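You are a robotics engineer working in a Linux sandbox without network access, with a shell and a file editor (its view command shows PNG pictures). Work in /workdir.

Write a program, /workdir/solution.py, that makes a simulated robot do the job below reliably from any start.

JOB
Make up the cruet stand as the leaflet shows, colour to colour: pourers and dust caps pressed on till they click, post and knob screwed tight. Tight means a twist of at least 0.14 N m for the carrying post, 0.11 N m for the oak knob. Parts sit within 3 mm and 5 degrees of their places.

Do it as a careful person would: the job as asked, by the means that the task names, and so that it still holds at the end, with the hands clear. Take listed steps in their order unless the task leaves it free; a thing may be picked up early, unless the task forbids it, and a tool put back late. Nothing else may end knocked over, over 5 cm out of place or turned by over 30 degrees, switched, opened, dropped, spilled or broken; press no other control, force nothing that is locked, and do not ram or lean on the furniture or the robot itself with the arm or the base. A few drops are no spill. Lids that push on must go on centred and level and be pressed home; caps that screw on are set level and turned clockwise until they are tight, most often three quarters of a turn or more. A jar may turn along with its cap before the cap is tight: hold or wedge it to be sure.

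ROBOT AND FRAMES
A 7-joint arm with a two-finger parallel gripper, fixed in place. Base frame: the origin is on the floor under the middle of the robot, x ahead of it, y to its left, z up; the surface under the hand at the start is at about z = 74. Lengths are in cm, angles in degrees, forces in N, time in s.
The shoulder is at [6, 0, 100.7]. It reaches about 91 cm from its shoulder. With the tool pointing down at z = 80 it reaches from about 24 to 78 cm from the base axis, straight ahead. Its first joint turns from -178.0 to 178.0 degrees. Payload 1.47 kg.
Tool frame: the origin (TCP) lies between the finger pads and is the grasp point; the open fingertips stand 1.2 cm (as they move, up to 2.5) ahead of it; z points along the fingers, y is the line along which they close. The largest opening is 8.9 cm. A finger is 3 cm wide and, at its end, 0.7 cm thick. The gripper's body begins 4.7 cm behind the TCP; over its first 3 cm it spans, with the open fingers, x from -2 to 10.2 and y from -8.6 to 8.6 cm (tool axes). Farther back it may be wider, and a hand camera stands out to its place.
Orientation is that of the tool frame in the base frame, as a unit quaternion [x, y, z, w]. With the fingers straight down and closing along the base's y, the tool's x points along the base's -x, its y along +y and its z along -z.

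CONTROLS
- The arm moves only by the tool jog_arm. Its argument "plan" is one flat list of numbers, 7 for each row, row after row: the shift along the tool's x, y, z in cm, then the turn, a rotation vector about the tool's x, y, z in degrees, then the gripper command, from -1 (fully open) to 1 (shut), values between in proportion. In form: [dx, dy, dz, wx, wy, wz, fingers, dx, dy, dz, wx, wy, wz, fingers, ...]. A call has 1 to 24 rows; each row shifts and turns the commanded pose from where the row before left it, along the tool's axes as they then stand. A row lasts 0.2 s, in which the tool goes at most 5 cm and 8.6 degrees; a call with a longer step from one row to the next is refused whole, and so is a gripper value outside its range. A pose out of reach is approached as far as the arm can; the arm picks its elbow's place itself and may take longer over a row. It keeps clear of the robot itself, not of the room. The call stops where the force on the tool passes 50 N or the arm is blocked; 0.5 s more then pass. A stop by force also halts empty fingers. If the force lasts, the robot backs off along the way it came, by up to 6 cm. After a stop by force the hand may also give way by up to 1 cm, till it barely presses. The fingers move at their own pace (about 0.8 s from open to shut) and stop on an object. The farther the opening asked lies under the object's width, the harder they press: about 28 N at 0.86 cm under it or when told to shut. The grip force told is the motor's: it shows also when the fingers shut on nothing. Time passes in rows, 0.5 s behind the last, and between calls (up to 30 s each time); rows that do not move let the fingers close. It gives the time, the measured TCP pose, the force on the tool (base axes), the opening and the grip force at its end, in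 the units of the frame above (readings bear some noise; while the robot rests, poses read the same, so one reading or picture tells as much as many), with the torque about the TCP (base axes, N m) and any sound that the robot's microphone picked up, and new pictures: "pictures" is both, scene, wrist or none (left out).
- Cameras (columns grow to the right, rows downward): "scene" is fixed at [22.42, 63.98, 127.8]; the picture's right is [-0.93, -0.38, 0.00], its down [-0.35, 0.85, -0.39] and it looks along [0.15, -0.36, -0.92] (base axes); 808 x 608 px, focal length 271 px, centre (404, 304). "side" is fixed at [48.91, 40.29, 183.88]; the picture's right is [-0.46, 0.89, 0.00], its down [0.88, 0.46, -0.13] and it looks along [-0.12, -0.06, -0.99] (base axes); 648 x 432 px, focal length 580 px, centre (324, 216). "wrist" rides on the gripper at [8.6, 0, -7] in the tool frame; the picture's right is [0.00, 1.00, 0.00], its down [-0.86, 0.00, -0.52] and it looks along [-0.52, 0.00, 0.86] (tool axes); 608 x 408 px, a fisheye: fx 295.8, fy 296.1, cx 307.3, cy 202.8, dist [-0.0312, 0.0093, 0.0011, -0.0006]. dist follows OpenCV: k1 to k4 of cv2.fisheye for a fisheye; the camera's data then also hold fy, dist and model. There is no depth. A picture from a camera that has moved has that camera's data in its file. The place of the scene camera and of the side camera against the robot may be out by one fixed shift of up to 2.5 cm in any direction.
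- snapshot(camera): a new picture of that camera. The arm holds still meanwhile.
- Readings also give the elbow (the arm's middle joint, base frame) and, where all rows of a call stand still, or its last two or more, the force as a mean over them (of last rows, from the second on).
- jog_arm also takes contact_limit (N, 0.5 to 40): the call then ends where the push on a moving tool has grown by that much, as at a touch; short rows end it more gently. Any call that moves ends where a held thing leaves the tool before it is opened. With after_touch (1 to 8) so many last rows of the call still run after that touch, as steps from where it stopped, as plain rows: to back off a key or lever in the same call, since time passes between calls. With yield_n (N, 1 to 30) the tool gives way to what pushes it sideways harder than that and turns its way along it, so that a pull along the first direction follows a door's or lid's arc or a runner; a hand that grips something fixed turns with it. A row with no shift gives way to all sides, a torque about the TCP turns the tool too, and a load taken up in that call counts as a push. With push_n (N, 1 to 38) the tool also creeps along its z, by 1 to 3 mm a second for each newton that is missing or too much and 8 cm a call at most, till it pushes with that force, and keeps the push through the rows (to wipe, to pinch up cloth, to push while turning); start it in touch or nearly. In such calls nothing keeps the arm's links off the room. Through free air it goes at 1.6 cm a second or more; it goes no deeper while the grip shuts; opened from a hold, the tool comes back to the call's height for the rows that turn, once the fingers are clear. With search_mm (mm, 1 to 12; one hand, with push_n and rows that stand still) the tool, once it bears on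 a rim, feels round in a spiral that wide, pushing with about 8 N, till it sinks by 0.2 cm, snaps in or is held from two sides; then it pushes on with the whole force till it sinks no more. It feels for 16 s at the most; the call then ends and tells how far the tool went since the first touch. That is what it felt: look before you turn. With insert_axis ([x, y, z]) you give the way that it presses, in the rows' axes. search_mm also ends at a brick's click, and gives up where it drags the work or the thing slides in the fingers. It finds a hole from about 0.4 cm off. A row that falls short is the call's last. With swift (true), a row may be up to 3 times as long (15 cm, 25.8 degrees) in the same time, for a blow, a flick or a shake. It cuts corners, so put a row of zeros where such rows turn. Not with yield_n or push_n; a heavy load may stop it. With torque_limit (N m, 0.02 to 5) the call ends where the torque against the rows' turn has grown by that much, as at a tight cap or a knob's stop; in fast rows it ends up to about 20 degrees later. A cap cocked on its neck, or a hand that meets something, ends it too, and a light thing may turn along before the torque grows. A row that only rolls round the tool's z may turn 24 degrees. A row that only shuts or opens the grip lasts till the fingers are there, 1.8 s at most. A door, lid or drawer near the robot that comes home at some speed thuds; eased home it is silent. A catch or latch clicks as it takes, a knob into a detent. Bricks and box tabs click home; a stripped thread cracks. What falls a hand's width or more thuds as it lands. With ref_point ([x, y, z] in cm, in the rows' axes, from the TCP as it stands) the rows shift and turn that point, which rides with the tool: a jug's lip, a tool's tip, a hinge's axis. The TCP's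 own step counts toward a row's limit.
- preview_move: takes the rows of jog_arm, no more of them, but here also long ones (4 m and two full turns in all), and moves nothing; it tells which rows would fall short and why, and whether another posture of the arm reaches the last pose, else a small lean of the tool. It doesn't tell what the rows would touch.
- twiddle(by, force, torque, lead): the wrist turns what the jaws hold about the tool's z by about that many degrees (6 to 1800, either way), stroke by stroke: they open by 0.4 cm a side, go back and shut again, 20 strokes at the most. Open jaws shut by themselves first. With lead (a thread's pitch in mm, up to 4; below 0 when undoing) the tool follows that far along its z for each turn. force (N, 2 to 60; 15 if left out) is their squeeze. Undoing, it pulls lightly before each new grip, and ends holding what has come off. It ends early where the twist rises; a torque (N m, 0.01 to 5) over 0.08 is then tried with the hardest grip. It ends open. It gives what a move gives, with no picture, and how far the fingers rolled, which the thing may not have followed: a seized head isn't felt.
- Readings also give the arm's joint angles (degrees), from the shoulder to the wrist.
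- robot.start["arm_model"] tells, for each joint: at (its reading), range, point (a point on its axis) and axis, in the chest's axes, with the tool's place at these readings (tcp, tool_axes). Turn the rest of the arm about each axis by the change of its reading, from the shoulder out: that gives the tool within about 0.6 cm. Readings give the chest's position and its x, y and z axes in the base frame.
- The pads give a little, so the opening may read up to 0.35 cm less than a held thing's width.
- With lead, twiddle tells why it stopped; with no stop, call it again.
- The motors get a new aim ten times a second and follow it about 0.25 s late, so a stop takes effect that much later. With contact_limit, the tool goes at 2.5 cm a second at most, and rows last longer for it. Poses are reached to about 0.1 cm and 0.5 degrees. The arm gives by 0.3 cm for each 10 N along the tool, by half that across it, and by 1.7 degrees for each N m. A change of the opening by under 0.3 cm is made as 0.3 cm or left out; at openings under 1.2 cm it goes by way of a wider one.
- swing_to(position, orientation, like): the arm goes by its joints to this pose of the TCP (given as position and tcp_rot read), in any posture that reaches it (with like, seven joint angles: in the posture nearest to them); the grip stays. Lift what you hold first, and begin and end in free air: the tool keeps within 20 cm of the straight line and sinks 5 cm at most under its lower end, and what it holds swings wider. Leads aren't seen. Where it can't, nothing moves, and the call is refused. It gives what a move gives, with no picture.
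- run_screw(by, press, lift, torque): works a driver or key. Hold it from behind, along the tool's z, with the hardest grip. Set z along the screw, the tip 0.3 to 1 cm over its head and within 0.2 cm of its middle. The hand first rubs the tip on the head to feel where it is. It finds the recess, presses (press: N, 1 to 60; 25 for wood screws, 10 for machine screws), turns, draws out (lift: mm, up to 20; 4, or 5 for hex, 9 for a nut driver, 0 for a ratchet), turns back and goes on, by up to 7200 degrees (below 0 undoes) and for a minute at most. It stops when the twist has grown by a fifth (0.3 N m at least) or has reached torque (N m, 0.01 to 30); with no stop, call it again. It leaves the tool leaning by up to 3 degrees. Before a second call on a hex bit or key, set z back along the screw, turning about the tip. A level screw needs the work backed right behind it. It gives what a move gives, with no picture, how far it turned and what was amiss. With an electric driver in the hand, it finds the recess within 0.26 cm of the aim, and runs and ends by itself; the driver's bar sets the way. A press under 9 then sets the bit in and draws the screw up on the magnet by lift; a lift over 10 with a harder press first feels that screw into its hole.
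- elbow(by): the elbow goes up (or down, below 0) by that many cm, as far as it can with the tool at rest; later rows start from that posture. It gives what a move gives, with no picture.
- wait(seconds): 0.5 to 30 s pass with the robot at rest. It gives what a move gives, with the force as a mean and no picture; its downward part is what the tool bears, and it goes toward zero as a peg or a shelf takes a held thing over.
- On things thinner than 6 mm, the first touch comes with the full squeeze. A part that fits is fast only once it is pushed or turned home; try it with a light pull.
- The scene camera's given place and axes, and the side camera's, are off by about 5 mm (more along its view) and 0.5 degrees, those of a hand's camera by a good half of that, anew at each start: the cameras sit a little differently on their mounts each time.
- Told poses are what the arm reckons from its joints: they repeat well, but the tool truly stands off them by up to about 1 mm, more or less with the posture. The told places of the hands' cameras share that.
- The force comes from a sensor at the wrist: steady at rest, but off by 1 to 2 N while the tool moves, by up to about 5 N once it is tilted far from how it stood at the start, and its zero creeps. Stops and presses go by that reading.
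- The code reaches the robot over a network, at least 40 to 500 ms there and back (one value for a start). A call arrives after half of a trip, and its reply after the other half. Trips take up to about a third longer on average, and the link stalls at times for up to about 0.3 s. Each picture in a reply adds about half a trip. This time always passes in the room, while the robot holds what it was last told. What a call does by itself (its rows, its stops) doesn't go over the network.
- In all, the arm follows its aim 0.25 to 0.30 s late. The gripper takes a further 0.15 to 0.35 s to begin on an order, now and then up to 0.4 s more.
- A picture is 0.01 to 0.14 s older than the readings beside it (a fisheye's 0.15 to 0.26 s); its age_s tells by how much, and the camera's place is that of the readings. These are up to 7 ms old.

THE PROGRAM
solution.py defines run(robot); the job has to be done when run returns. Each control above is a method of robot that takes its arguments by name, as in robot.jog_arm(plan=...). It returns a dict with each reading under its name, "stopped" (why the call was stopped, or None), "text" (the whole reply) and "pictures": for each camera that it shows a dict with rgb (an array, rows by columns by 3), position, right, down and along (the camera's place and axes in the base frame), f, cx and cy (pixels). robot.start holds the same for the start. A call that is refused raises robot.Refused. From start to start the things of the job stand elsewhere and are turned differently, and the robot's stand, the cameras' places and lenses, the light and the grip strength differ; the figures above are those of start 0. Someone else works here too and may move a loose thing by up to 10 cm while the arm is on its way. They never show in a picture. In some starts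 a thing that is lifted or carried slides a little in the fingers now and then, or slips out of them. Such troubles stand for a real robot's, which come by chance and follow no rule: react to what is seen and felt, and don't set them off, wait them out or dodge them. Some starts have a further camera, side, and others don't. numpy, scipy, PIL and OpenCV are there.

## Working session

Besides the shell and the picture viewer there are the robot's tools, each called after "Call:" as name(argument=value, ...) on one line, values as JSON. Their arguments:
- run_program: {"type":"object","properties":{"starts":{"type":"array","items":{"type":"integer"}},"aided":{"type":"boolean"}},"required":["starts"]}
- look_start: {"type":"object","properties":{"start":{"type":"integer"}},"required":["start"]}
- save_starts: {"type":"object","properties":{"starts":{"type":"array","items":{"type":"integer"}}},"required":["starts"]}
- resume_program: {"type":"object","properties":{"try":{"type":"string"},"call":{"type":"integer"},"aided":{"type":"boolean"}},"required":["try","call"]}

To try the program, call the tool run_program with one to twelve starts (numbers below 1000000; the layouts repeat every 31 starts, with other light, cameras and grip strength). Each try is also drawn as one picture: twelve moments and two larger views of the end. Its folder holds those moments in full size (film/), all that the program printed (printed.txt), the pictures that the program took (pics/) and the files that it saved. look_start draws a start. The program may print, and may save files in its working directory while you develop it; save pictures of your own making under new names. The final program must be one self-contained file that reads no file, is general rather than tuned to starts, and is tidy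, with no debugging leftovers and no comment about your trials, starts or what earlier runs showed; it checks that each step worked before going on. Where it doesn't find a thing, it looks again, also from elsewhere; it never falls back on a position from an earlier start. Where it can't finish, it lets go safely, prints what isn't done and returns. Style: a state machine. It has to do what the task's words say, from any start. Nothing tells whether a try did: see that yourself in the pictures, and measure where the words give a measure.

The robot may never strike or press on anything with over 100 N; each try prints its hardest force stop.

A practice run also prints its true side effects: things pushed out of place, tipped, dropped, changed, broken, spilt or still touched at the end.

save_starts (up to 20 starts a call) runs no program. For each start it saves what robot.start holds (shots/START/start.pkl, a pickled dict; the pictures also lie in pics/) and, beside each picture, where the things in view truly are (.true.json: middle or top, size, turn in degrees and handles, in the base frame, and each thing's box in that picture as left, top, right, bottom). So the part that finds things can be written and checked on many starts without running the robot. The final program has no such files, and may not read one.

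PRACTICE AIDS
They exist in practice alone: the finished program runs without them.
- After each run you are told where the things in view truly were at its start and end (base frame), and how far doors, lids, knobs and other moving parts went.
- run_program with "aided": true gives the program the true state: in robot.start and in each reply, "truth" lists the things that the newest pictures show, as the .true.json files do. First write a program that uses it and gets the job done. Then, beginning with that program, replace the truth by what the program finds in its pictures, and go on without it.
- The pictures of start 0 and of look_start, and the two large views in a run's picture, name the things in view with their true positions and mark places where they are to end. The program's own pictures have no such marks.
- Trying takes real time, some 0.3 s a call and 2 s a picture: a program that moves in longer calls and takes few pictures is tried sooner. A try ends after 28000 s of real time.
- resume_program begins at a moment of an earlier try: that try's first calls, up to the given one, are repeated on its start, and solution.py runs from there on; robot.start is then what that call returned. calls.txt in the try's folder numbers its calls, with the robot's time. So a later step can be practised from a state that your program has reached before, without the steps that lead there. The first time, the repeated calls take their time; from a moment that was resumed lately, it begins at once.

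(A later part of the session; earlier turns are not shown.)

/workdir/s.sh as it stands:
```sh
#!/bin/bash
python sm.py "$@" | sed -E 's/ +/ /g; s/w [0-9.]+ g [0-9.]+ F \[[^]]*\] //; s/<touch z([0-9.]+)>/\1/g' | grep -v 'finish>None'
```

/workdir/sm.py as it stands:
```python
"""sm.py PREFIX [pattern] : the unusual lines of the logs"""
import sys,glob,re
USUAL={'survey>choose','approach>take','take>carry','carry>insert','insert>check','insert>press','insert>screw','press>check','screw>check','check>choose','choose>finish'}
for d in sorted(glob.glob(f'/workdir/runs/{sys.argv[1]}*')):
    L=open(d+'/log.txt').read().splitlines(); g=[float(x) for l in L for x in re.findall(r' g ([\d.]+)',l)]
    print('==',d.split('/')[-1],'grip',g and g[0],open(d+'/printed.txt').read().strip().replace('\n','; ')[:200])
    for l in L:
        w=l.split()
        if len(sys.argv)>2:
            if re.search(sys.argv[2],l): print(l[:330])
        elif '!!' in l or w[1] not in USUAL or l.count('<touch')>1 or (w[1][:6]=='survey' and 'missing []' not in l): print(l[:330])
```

Call:
run_program(starts=[22,26,3,8], aided=true)

```text
start 22: the program ran to its end; ended at 1189 s after 434 calls; force stops 0; side effects: none; picture: runs/024_start22/film.png
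truly, at the start (base frame, cm): marble cruet base middle [7.8, 51.2, 76.1], turned -3.0 degrees; olive oil cruet middle [5.2, 34.0, 80.9], turned 150.0 degrees; cork drip collar middle [18.6, 31.5, 74.5], turned 12.0 degrees; sunflower oil cruet middle [-20.2, 45.5, 80.9], turned 115.0 degrees; cork drip collar middle [51.2, 55.3, 74.5], turned 136.0 degrees; wine vinegar cruet middle [-6.8, 31.3, 80.9], turned 83.0 degrees; cork drip collar middle [54.5, 43.6, 74.5], turned -179.0 degrees; rice vinegar cruet middle [-18.8, 57.1, 80.9], turned -140.0 degrees; cork drip collar middle [26.8, 34.6, 74.5], turned -6.0 degrees; carrying post middle [42.3, 57.5, 84.7], turned -90.0 degrees; green pourer middle [28.0, 57.5, 79.0], turned 0.0 degrees; green dust cap middle [27.7, 72.8, 74.9], turned 168.0 degrees; yellow pourer middle [37.0, 57.5, 79.0], turned 0.0 degrees; yellow dust cap middle [-9.2, 48.0, 74.9], turned -132.0 degrees; red pourer middle [23.5, 57.5, 79.0], turned 0.0 degrees; red dust cap middle [26.6, 65.2, 74.9], turned -7.0 degrees
truly, at the end (base frame, cm): marble cruet base middle [7.8, 51.2, 76.1], turned -3.0 degrees; olive oil cruet middle [3.4, 56.2, 82.1], turned 151.0 degrees; cork drip collar middle [12.2, 46.3, 86.9], turned 26.0 degrees; sunflower oil cruet middle [12.7, 55.6, 82.1], turned 69.0 degrees; cork drip collar middle [12.6, 55.6, 86.9], turned 169.0 degrees; wine vinegar cruet middle [2.9, 46.8, 82.1], turned 57.0 degrees; cork drip collar middle [3.5, 56.2, 86.9], turned -128.0 degrees; rice vinegar cruet middle [12.3, 46.3, 82.1], turned -171.0 degrees; cork drip collar middle [2.9, 46.7, 86.9], turned 9.0 degrees; carrying post middle [7.8, 51.2, 87.0], turned -68.0 degrees; green pourer middle [3.4, 56.2, 90.8], turned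 141.0 degrees; green dust cap middle [38.0, 53.7, 74.7], turned 9.0 degrees; yellow pourer middle [12.7, 55.6, 90.8], turned 41.0 degrees; yellow dust cap middle [12.7, 55.6, 93.9], turned 131.0 degrees; red pourer middle [2.9, 46.8, 90.8], turned -3.0 degrees; red dust cap middle [2.9, 46.8, 93.9], turned 14.0 degrees
Stopping: no room to take cap (green)
Not done: cap (green)
Not done: knob

start 26: the program ran to its end; ended at 1270 s after 440 calls; force stops 0; side effects: none; picture: runs/024_start26/film.png
truly, at the start (base frame, cm): marble cruet base middle [4.3, 49.2, 76.1], turned 57.0 degrees; olive oil cruet middle [-23.6, 62.3, 80.9], turned -82.0 degrees; cork drip collar middle [8.2, 31.1, 74.5], turned -50.0 degrees; sunflower oil cruet middle [-16.2, 57.1, 80.9], turned 95.0 degrees; cork drip collar middle [40.3, 46.5, 74.5], turned 162.0 degrees; wine vinegar cruet middle [-5.5, 31.6, 80.9], turned -100.0 degrees; cork drip collar middle [25.1, 37.5, 74.5], turned 93.0 degrees; rice vinegar cruet middle [-23.3, 36.5, 80.9], turned -174.0 degrees; cork drip collar middle [48.3, 40.3, 74.5], turned 137.0 degrees; carrying post middle [46.3, 58.0, 84.7], turned -92.0 degrees; green pourer middle [32.0, 58.6, 79.0], turned -2.0 degrees; green dust cap middle [30.7, 40.1, 74.9], turned 116.0 degrees; yellow pourer middle [41.0, 58.2, 79.0], turned -2.0 degrees; yellow dust cap middle [54.8, 36.4, 74.9], turned 96.0 degrees; red pourer middle [27.5, 58.8, 79.0], turned -2.0 degrees; red dust cap middle [40.9, 37.8, 74.9], turned -15.0 degrees
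truly, at the end (base frame, cm): marble cruet base middle [4.3, 49.2, 76.1], turned 57.0 degrees; olive oil cruet middle [-2.1, 47.9, 82.1], turned -147.0 degrees; cork drip collar middle [10.8, 50.7, 86.9], turned -60.0 degrees; sunflower oil cruet middle [2.9, 55.7, 82.1], turned 78.0 degrees; cork drip collar middle [2.9, 55.7, 86.9], turned -160.0 degrees; wine vinegar cruet middle [5.8, 42.8, 82.1], turned -119.0 degrees; cork drip collar middle [5.8, 42.7, 86.9], turned 169.0 degrees; rice vinegar cruet middle [10.8, 50.7, 82.1], turned 102.0 degrees; cork drip collar middle [-2.0, 47.8, 86.9], turned -147.0 degrees; carrying post middle [4.3, 49.2, 87.0], turned -54.0 degrees; green pourer middle [-2.1, 47.9, 90.8], turned 34.0 degrees; green dust cap middle [-2.1, 47.9, 93.9], turned 76.0 degrees; yellow pourer middle [2.9, 55.7, 90.8], turned 61.0 degrees; yellow dust cap middle [2.9, 55.7, 93.9], turned 113.0 degrees; red pourer middle [5.8, 42.8, 90.8], turned 49.0 degrees; red dust cap middle [5.8, 42.8, 93.9], turned 13.0 degrees
Stopping: knob: too many goes to find it
Not done: knob

start 3: the program ran to its end; ended at 1158 s after 370 calls; force stops 0; side effects: none; picture: runs/024_start3/film.png
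truly, at the start (base frame, cm): marble cruet base middle [48.0, 9.5, 76.1], turned 4.0 degrees; olive oil cruet middle [60.5, 34.2, 80.9], turned -12.0 degrees; cork drip collar middle [39.0, -35.1, 74.5], turned -92.0 degrees; sunflower oil cruet middle [42.0, 42.7, 80.9], turned -164.0 degrees; cork drip collar middle [64.1, 2.3, 74.5], turned 21.0 degrees; wine vinegar cruet middle [33.5, 22.8, 80.9], turned 140.0 degrees; cork drip collar middle [47.8, -5.0, 74.5], turned -75.0 degrees; rice vinegar cruet middle [28.9, 35.6, 80.9], turned 175.0 degrees; cork drip collar middle [31.9, -26.0, 74.5], turned -179.0 degrees; carrying post middle [57.5, -27.3, 84.7], turned 180.0 degrees; green pourer middle [57.5, -13.0, 79.0], turned -90.0 degrees; green dust cap middle [39.5, -8.9, 74.9], turned -5.0 degrees; yellow pourer middle [57.5, -22.0, 79.0], turned -90.0 degrees; yellow dust cap middle [69.9, -14.4, 74.9], turned -22.0 degrees; red pourer middle [57.5, -8.5, 79.0], turned -90.0 degrees; red dust cap middle [35.4, 5.1, 74.9], turned -8.0 degrees
truly, at the end (base frame, cm): marble cruet base middle [48.0, 9.5, 76.1], turned 4.0 degrees; olive oil cruet middle [43.0, 13.9, 82.1], turned -44.0 degrees; cork drip collar middle [43.1, 14.0, 86.9], turned -44.0 degrees; sunflower oil cruet middle [52.3, 14.6, 82.1], turned 163.0 degrees; cork drip collar middle [43.5, 4.4, 86.9], turned -15.0 degrees; wine vinegar cruet middle [43.5, 4.4, 82.1], turned 109.0 degrees; cork drip collar middle [53.0, 5.1, 86.9], turned -31.0 degrees; rice vinegar cruet middle [53.1, 5.1, 82.1], turned 104.0 degrees; cork drip collar middle [52.3, 14.5, 86.9], turned -117.0 degrees; carrying post middle [48.0, 9.5, 87.0], turned -144.0 degrees; green pourer middle [43.0, 13.9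, 90.8], turned -86.0 degrees; green dust cap middle [43.0, 13.9, 93.9], turned 11.0 degrees; yellow pourer middle [52.3, 14.6, 90.8], turned -9.0 degrees; yellow dust cap middle [52.3, 14.6, 93.9], turned 102.0 degrees; red pourer middle [43.5, 4.4, 90.8], turned 129.0 degrees; red dust cap middle [43.5, 4.4, 93.9], turned -166.0 degrees

start 8: the program ran to its end; ended at 1479 s after 488 calls; force stops 0; side effects: none; picture: runs/024_start8/film.png
truly, at the start (base frame, cm): marble cruet base middle [12.0, 49.0, 76.1], turned 0.0 degrees; olive oil cruet middle [-10.0, 49.2, 80.9], turned 10.0 degrees; cork drip collar middle [34.6, 40.9, 74.5], turned -88.0 degrees; sunflower oil cruet middle [14.6, 64.5, 80.9], turned 146.0 degrees; cork drip collar middle [44.5, 33.8, 74.5], turned 64.0 degrees; wine vinegar cruet middle [-3.2, 62.9, 80.9], turned -12.0 degrees; cork drip collar middle [18.6, 33.6, 74.5], turned 165.0 degrees; rice vinegar cruet middle [-15.7, 60.6, 80.9], turned -96.0 degrees; cork drip collar middle [48.0, 40.9, 74.5], turned 17.0 degrees; carrying post middle [46.4, 63.1, 84.7], turned -87.0 degrees; green pourer middle [32.1, 62.3, 79.0], turned 3.0 degrees; green dust cap middle [13.2, 28.4, 74.9], turned 126.0 degrees; yellow pourer middle [41.1, 62.8, 79.0], turned 3.0 degrees; yellow dust cap middle [21.4, 28.2, 74.9], turned 127.0 degrees; red pourer middle [27.6, 62.0, 79.0], turned 3.0 degrees; red dust cap middle [31.7, 36.1, 74.9], turned 163.0 degrees
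truly, at the end (base frame, cm): marble cruet base middle [12.0, 49.0, 76.1], turned 0.0 degrees; olive oil cruet middle [7.4, 53.7, 82.1], turned -9.0 degrees; cork drip collar middle [7.4, 44.3, 86.9], turned -55.0 degrees; sunflower oil cruet middle [16.8, 53.6, 82.1], turned 132.0 degrees; cork drip collar middle [16.8, 53.6, 86.9], turned 90.0 degrees; wine vinegar cruet middle [7.4, 44.3, 82.1], turned -23.0 degrees; cork drip collar middle [16.8, 44.1, 86.9], turned -158.0 degrees; rice vinegar cruet middle [16.7, 44.2, 82.1], turned -129.0 degrees; cork drip collar middle [7.4, 53.7, 86.9], turned 63.0 degrees; carrying post middle [12.0, 49.0, 87.0], turned -59.0 degrees; green pourer middle [7.4, 53.7, 90.8], turned -123.0 degrees; green dust cap middle [7.4, 53.7, 93.9], turned 144.0 degrees; yellow pourer middle [16.8, 53.6, 90.8], turned 12.0 degrees; yellow dust cap middle [16.8, 53.6, 93.9], turned -169.0 degrees; red pourer middle [7.4, 44.3, 90.8], turned 50.0 degrees; red dust cap middle [35.5, 42.9, 74.9], turned 105.0 degrees
Stopping: cap (red): too many goes to set it down
Not done: cap (red)
Not done: knob
```

```bash
cd /workdir && ./s.sh 024 | grep -v "slipped>inspect" | cut -c1-230
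```

```text
== 024_start22 grip 26.2 Stopping: no room to take cap (green); Not done: cap (green); Not done: knob
t303.4 take cruet (red) EXC !! Slipped() [-6.82 31.33 90.36 0.33 0. ] [0.2, 0.2, 0.1] 0.0 <!! stopped in row 2: the held thing left the tool; the commanded pose is now the measured one [-6.82, 31.33, 90.36] [0.2, 0.2, 0.1]>
t324.4 inspect>take cruet (red) q3 150 n4 cpu1 foot [-6.6 31.41 74. ] err [-0.1 -0.01 0. ] tilt 0
t0 FORCED-DROP pourer (green) [ -8.23 54.65 82.75 -49.5 -0.42]
t565.9 inspect>choose pourer (green) q3 -14 n6 cpu2 foot [-6.51 55.69 75.3 ] T90 Y41 err [-0.1 0.05 0. ] tilt 90
t0 FORCED-DROP pourer (blue) [ 47.6 41.43 86.85 -47.6 -0.05]
t610.4 inspect>choose pourer (blue) q3 -29 n4 cpu1 foot [49.94 37.38 75.3 ] T90 Y-41 
t714.8 carry>park pourer (green) q3 31 n0 cpu0 foot [-6.48 55.73 77.27] err [-0.02 -0.12 0.03] tilt 90
t729.4 park>inspect pourer (green) q3 69 n5 cpu1 foot [32.43 44.81 75.3 ] T90 Y8 err [-0. -0.59 0. ] tilt 90 !! 76.88
t751.4 inspect>take pourer (green) q3 4 n6 cpu2 foot [32.46 44.15 75.3 ] T90 Y10 err [-0.01 -0.06 0. ] tilt 90
t825.5 slipped>park cap (yellow) q3 64 n4 cpu0 foot [34.7 44.99 81.66] err [0. 0.01 4.74] tilt 0 !!
t836.9 park>inspect cap (yellow) q3 70 n4 cpu0 foot [34.76 45.12 74. ] err [ 1.04 0.58 -0.2 ] tilt 88 !!
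t858.5 inspect>choose cap (yellow) q3 1 n6 cpu1 foot [35.37 44.72 74.73] T90 Y68 err [ 0.08 0.14 -0.03] tilt 88
t0 FORCED-DROP cap (blue) [53.66 46.58 91.54 40.52 -0.14]
t902.5 inspect>search cap (blue) q3 -13 n5 cpu1 
t923.9 search>inspect cap (blue) q3 1 n8 cpu2 foot [58.09 52.36 74.73] T90 Y-126 
t932.9 inspect>search cap (blue) q3 -60 n2 cpu1 
t954.0 search>inspect cap (blue) q3 -1 n8 cpu1 foot [58.1 52.39 74.73] T90 Y-122 
t963.1 inspect>search cap (blue) q3 -60 n2 cpu1 
t983.3 search>inspect cap (blue) q3 -12 n8 cpu1 foot [58.13 52.36 74.73] T90 Y-127 
t991.9 inspect>take cap (blue) q3 -66 n2 cpu1 foot [58.01 52.41 74.73] T90 Y-121 
t1022.0 insert cap (blue) EXC !! Stuck("the arm doesn't get to where it has to go") [ 11.88 45.96 100.47 40.19 -13.89] [0.6, 0.3, 0.5] 1.48 <!! short row 5 (row 5: joint 6 at its end (1 is at the shoulder); short by 0.6 cm and 6.0
t1036.8 insert cap (blue) EXC !! Stuck("the arm doesn't get to where it has to go") [ 12.52 45.81 100.71 60.14 -21.3 ] [0.6, 0.3, 0.7] 1.48 <!! short row 6 (row 6: joint 5, 6 at its end (1 is at the shoulder); short by 0.6 cm and 
t1072.0 approach>take cap (red) q3 53 n4 cpu0 pitch 0 twist 10 cost 3.4 foot [26.6 65.17 74. ] err [-0. 0.03 0. ] tilt 0 <!! short row 3 (row 3: joint 5, 6 at its end (1 is at the shoulder); short by 0.3 cm and 2.0 > <!! short row
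t0 FORCED-DROP cap (green) [34.25 45.06 89.18 51. 40.12]
t1185.1 inspect>choose cap (green) q3 -15 n6 cpu1 foot [37.89 54.48 74.73] T90 Y-85 err [ 0.03 0.12 -0.03] tilt 88
t1185.1 approach cap (green) EXC !! Trouble('no room to take cap (green)') [ 36.59 48.01 85.86 119.92 0. ] [0.5, 0.1, 0.4] 8.89
== 024_start26 grip 28.3 Stopping: knob: too many goes to find it; Not done: knob
t221.9 insert>check cruet (yellow) q3 72 n4 cpu0 foot [ 2.86 55.7 75.84] err [-0.03 -0.01 -0.64] tilt 0 !! 90.01
t0 FORCED-DROP cap (red) [46.58 44.94 90.57 11.37 0.2 ]
t638.0 inspect>choose cap (red) q3 -14 n4 cpu1 foot [45.11 45.96 74. ] err [-0.01 -0.06 0. ] tilt 0
t0 FORCED-DROP cap (yellow) [23.34 47.37 88.5 40.81 -0.07]
t714.3 inspect>choose cap (yellow) q3 0 n5 cpu1 foot [23.15 46.16 74. ] err [-0.05 -0.16 0. ] tilt 0
t0 FORCED-DROP cap (green) [29.15 42.8 86.63 37.33 -0.31]
t793.3 inspect>choose cap (green) q3 -4 n5 cpu1 foot [29.82 42.05 74. ] err [-0.02 -0.15 0. ] tilt 0
t0 FORCED-DROP cap (blue) [ 47.72 41.4 81.6 -53.41 3.72]
t873.0 inspect>choose cap (blue) q3 -34 n4 cpu1 foot [48.48 42.29 74. ] 
t0 FORCED-DROP knob [40.93 40.14 90.35 -9.61 0.01]
t966.5 inspect>search knob q3 6 n6 cpu1 
t988.2 search>inspect knob q3 0 n8 cpu2 foot [42.96 31.23 75.02] T72 Y-167 
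t1008.9 inspect>search knob q3 -37 n5 cpu1 
t1031.9 search>inspect knob q3 12 n8 cpu2 foot [42.89 31.23 75.02] T72 Y-168 
t1052.7 inspect>search knob q3 -18 n5 cpu1 
t1074.8 search>inspect knob q3 -1 n8 cpu3 foot [42.94 31.22 75.02] T72 Y-167 
t1095.6 inspect>search knob q3 -45 n5 cpu1 
t1118.4 search>inspect knob q3 7 n8 cpu1 foot [42.94 31.2 75.02] T72 Y-167 
t1138.5 inspect>search knob q3 -22 n5 cpu1 
t1160.3 search>inspect knob q3 0 n8 cpu2 foot [42.97 31.23 75.02] T72 Y-167 
t1181.0 inspect>search knob q3 -37 n5 cpu1 
t1203.5 search>inspect knob q3 10 n8 cpu2 foot [42.97 31.24 75.02] T72 Y-167 
t1224.3 inspect>search knob q3 -19 n5 cpu1 
t1245.9 search>inspect knob q3 -3 n8 cpu2 foot [42.93 31.24 75.02] T72 Y-167 
t1266.0 inspect>search knob q3 -60 n5 cpu1 
t1266.0 search knob EXC !! Trouble('knob: too many goes to find it') [ 39.88 32.49 86.88 119.83 -0.11] [-0.2, 0.6, -0.8] 8.88
== 024_start3 grip 24.4 
t0 FORCED-DROP pourer (red) [ 43.63 -33.16 91.14 -18.23 -0.06]
t530.7 inspect>choose pourer (red) q3 -26 n4 cpu1 foot [ 41.29 -35.74 75.3 ] T90 Y-101 err [-0.04 0.08 0. ] tilt 90
t586.6 carry>park pourer (red) q3 -22 n0 cpu0 foot [ 41.23 -35.82 77.31] err [ 0.03 0.16 -0.01] tilt 90
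t605.9 park>inspect pourer (red) q3 37 n6 cpu1 foot [40.71 39.78 75.3 ] T90 Y151 err [ 0.25 -0.1 0. ] tilt 90
t628.3 inspect>take pourer (red) q3 -18 n6 cpu1 foot [40.76 39.49 75.3 ] T90 Y149 err [0.11 0.04 0. ] tilt 90
t0 FORCED-DROP cap (yellow) [ 44.74 -26.72 87.51 -18.25 0.34]
t791.0 inspect>choose cap (yellow) q3 -26 n4 cpu1 foot [ 43.35 -27.77 74. ] err [0.05 0.07 0. ] tilt 0
t0 FORCED-DROP cap (red) [ 44.71 -26.7 84.15 25.93 -0.37]
t875.5 inspect>choose cap (red) q3 -32 n4 cpu1 foot [ 44.09 -27.66 74. ] err [0.01 0.06 0. ] tilt 0
t0 FORCED-DROP knob [44.66 34.89 88.22 25.87 0.07]
t947.2 inspect>choose knob q3 3 n4 cpu1 foot [49.27 22.02 75.02] T72 Y101 
t990.9 insert>screw knob q3 -17 n13 cpu0 foot [47.88 9.5 96.46] 100.61 100.62 100.67 100.0
== 024_start8 grip 25.6 Stopping: cap (red): too many goes to set it down; Not done: cap (red); Not done: knob
t0 FORCED-DROP pourer (green) [43.65 40.9 89.3 11.23 0.08]
t536.3 inspect>choose pourer (green) q3 3 n4 cpu1 foot [41.22 40.82 75.3 ] T90 Y157 err [-0.01 0.06 0. ] tilt 90
t0 FORCED-DROP pourer (blue) [ 33.4 51.53 86.95 -34.29 -0.08]
t586.2 inspect>choose pourer (blue) q3 -21 n6 cpu1 foot [39.02 51.22 75.3 ] T90 Y2 
t0 FORCED-DROP cap (red) [35.4 42.74 86.1 38.82 -0.26]
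t782.8 inspect>choose cap (red) q3 -4 n5 cpu1 foot [31.88 41.48 75.8 ] T180 Y0 err [0.02 0.12 0. ] tilt 180
t0 FORCED-DROP cap (yellow) [27.63 47.89 83.98 13.39 -0.27]
t826.2 inspect>choose cap (yellow) q3 -20 n4 cpu1 foot [29.12 48.16 74. ] err [-0.02 0.14 0. ] tilt 0
t833.8 approach>inspect cap (yellow) q3 -1 n1 cpu0 pitch 0 twist 0 cost 2.4 foot [29.12 48.16 74. ] err [-4.82 -7.96 0. ] tilt 0 !!
t851.2 inspect>choose cap (yellow) q3 -14 n4 cpu1 foot [24.31 40.08 74. ] err [-0.01 0.12 0. ] tilt 0
t0 FORCED-DROP cap (green) [42.85 48.18 90.75 6.99 0.12]
t897.4 inspect>take cap (green) q3 -31 n4 cpu1 foot [40.36 48.34 74. ] err [-0.06 0.16 0. ] tilt 0
t0 FORCED-DROP cap (blue) [-7.13 53.41 89.16 17. 34.88]
t1025.2 inspect>choose cap (blue) q3 -14 n6 cpu1 foot [-14.13 52.83 74.73] T90 Y-159 
t1045.4 carry>park cap (blue) q3 50 n0 cpu0 foot [-14. 52.93 76.75] 
t1060.7 park>inspect cap (blue) q3 52 n5 cpu1 foot [45.15 40. 74.73] T90 Y116 76.56
t1085.0 inspect>take cap (blue) q3 -4 n6 cpu1 foot [45.01 39.95 74.73] T90 Y117 
t1140.5 carry>park cap (red) q3 23 n0 cpu0 foot [31.86 41.41 77.85] err [ 0.05 0.09 -0.05] tilt 179
t1149.3 park>inspect cap (red) q3 21 n4 cpu1 foot [35.4 42.74 75.8 ] T180 Y55 err [0.1 0.16 0. ] tilt 180 77.33
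t1167.7 inspect>take cap (red) q3 12 n4 cpu1 foot [35.56 42.77 75.8 ] T180 Y0 err [-0.06 0.13 0. ] tilt 180
t1180.4 carry>park cap (red) q3 29 n0 cpu0 foot [35.53 42.75 77.85] err [0.06 0.04 0.05] tilt 179
t1188.7 park>inspect cap (red) q3 29 n4 cpu1 foot [35.4 42.74 75.8 ] T180 Y55 err [0.1 0.06 0. ] tilt 180 77.38
t1207.5 inspect>take cap (red) q3 19 n4 cpu1 foot [35.49 42.67 75.8 ] T180 Y0 err [0.01 0.13 0. ] tilt 180
t1220.0 carry>park cap (red) q3 36 n0 cpu0 foot [35.47 42.72 77.81] err [ 0.03 0.08 -0.01] tilt 179
t1228.5 park>inspect cap (red) q3 36 n4 cpu1 foot [35.4 42.74 75.8 ] T180 Y55 err [ 0.1 -0.04 0. ] tilt 180 77.39
t1250.6 inspect>take cap (red) q3 -11 n6 cpu1 foot [35.54 42.62 75.8 ] T180 Y0 err [-0.04 0.08 0. ] tilt 180
t1263.2 carry>park cap (red) q3 6 n0 cpu0 foot [35.51 42.61 77.79] err [0.09 0.09 0.01] tilt 180
t1271.8 park>inspect cap (red) q3 6 n4 cpu1 foot [35.4 42.74 75.8 ] T180 Y55 err [0.1 0.16 0. ] tilt 180 77.41
t1289.6 inspect>take cap (red) q3 -2 n4 cpu1 foot [35.55 42.77 75.8 ] T180 Y0 err [-0.05 0.13 0. ] tilt 180
t1302.5 carry>park cap (red) q3 15 n0 cpu0 foot [35.58 42.75 77.78] err [0.02 0.05 0.02] tilt 179
t1311.3 park>inspect cap (red) q3 16 n4 cpu1 foot [35.4 42.74 75.8 ] T180 Y55 err [-0. 0.06 0. ] tilt 180 77.32
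t1329.0 inspect>take cap (red) q3 8 n4 cpu1 foot [35.42 42.7 75.8 ] T180 Y0 err [-0.02 0.1 0. ] tilt 180
t1341.7 carry>park cap (red) q3 24 n0 cpu0 foot [35.44 42.67 77.8 ] err [0.06 0.03 0. ] tilt 180
t1350.2 park>inspect cap (red) q3 24 n4 cpu1 foot [35.4 42.74 75.8 ] T180 Y55 err [0.1 0.06 0. ] tilt 180 77.34
t1368.8 inspect>take cap (red) q3 14 n4 cpu1 foot [35.47 42.71 75.8 ] T180 Y0 err [0.03 0.09 0. ] tilt 180
t1381.3 carry>park cap (red) q3 30 n0 cpu0 foot [35.5 42.7 77.85] err [ 0.01 0.1 -0.05] tilt 180
t1389.6 park>inspect cap (red) q3 30 n4 cpu1 foot [35.4 42.74 75.8 ] T180 Y55 err [0.1 0.06 0. ] tilt 180 77.34
t1408.2 inspect>take cap (red) q3 20 n4 cpu1 foot [35.5 42.67 75.8 ] T180 Y0 err [-0. 0.13 0. ] tilt 180
t1420.8 carry>park cap (red) q3 37 n0 cpu0 foot [35.5 42.69 77.83] err [ 0.1 0.01 -0.03] tilt 180
t1429.3 park>inspect cap (red) q3 36 n4 cpu1 foot [35.4 42.74 75.8 ] T180 Y55 err [-0. 0.06 0. ] tilt 180 77.31
t1451.5 inspect>take cap (red) q3 -18 n6 cpu1 foot [35.49 42.68 75.8 ] T180 Y0 err [-0.09 0.12 0. ] tilt 180
t1464.1 carry>park cap (red) q3 -1 n0 cpu0 foot [35.42 42.7 77.92] err [ 0.08 0.1 -0.02] tilt 179
t1464.1 park cap (red) EXC !! Trouble('cap (red): too many goes to set it down') [ 35.36 42.6 79.47 0.14 -20.19] [0.1, 0.8, -0.6] 1.48
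```

```bash
cd /workdir; ls; wc -l src/*; cat build.sh; cat ed.py; cat s.sh
```

```text
bias.py
build.sh
cal.py
dbg.py
dev.py
dims.py
drops.py
ed.py
exp1.py
exp_drop.py
fix0.npy
fix3.npy
fixes.pkl
held.py
hook_drop.py
leaf.py
lib0.py
maps.pkl
mkfix.py
offline.py
pics
resume.py
runs
s.sh
shots
sm.py
solution.py
src
src_v1
st2.py
start0
stats.py
t1.py
t2.py
t3.py
t4.py
tmp
tools.py
   62 src/a_head.py
  198 src/b_vision.py
  252 src/c_parts.py
  131 src/d_room.py
  196 src/e_table.py
  107 src/f_arm.py
  168 src/g_grip.py
  463 src/h_job.py
 1577 total
#!/bin/bash
cd /workdir; cat src/[a-z]_*.py $1 > solution.py; python -c "import ast;ast.parse(open('/workdir/solution.py').read())"; wc -l solution.py
def sub(f,a,b):
    f='/workdir/src/'+f; s=open(f).read(); assert s.count(a)==1,(f,a,s.count(a)); open(f,'w').write(s.replace(a,b))
def part(f,a,b,new):
    f='/workdir/src/'+f; s=open(f).read(); i=s.index(a); j=s.index(b,i) if b else len(s); open(f,'w').write(s[:i]+new+s[j:])
#!/bin/bash
python sm.py "$@" | sed -E 's/ +/ /g; s/w [0-9.]+ g [0-9.]+ F \[[^]]*\] //; s/<touch z([0-9.]+)>/\1/g' | grep -v 'finish>None'
```

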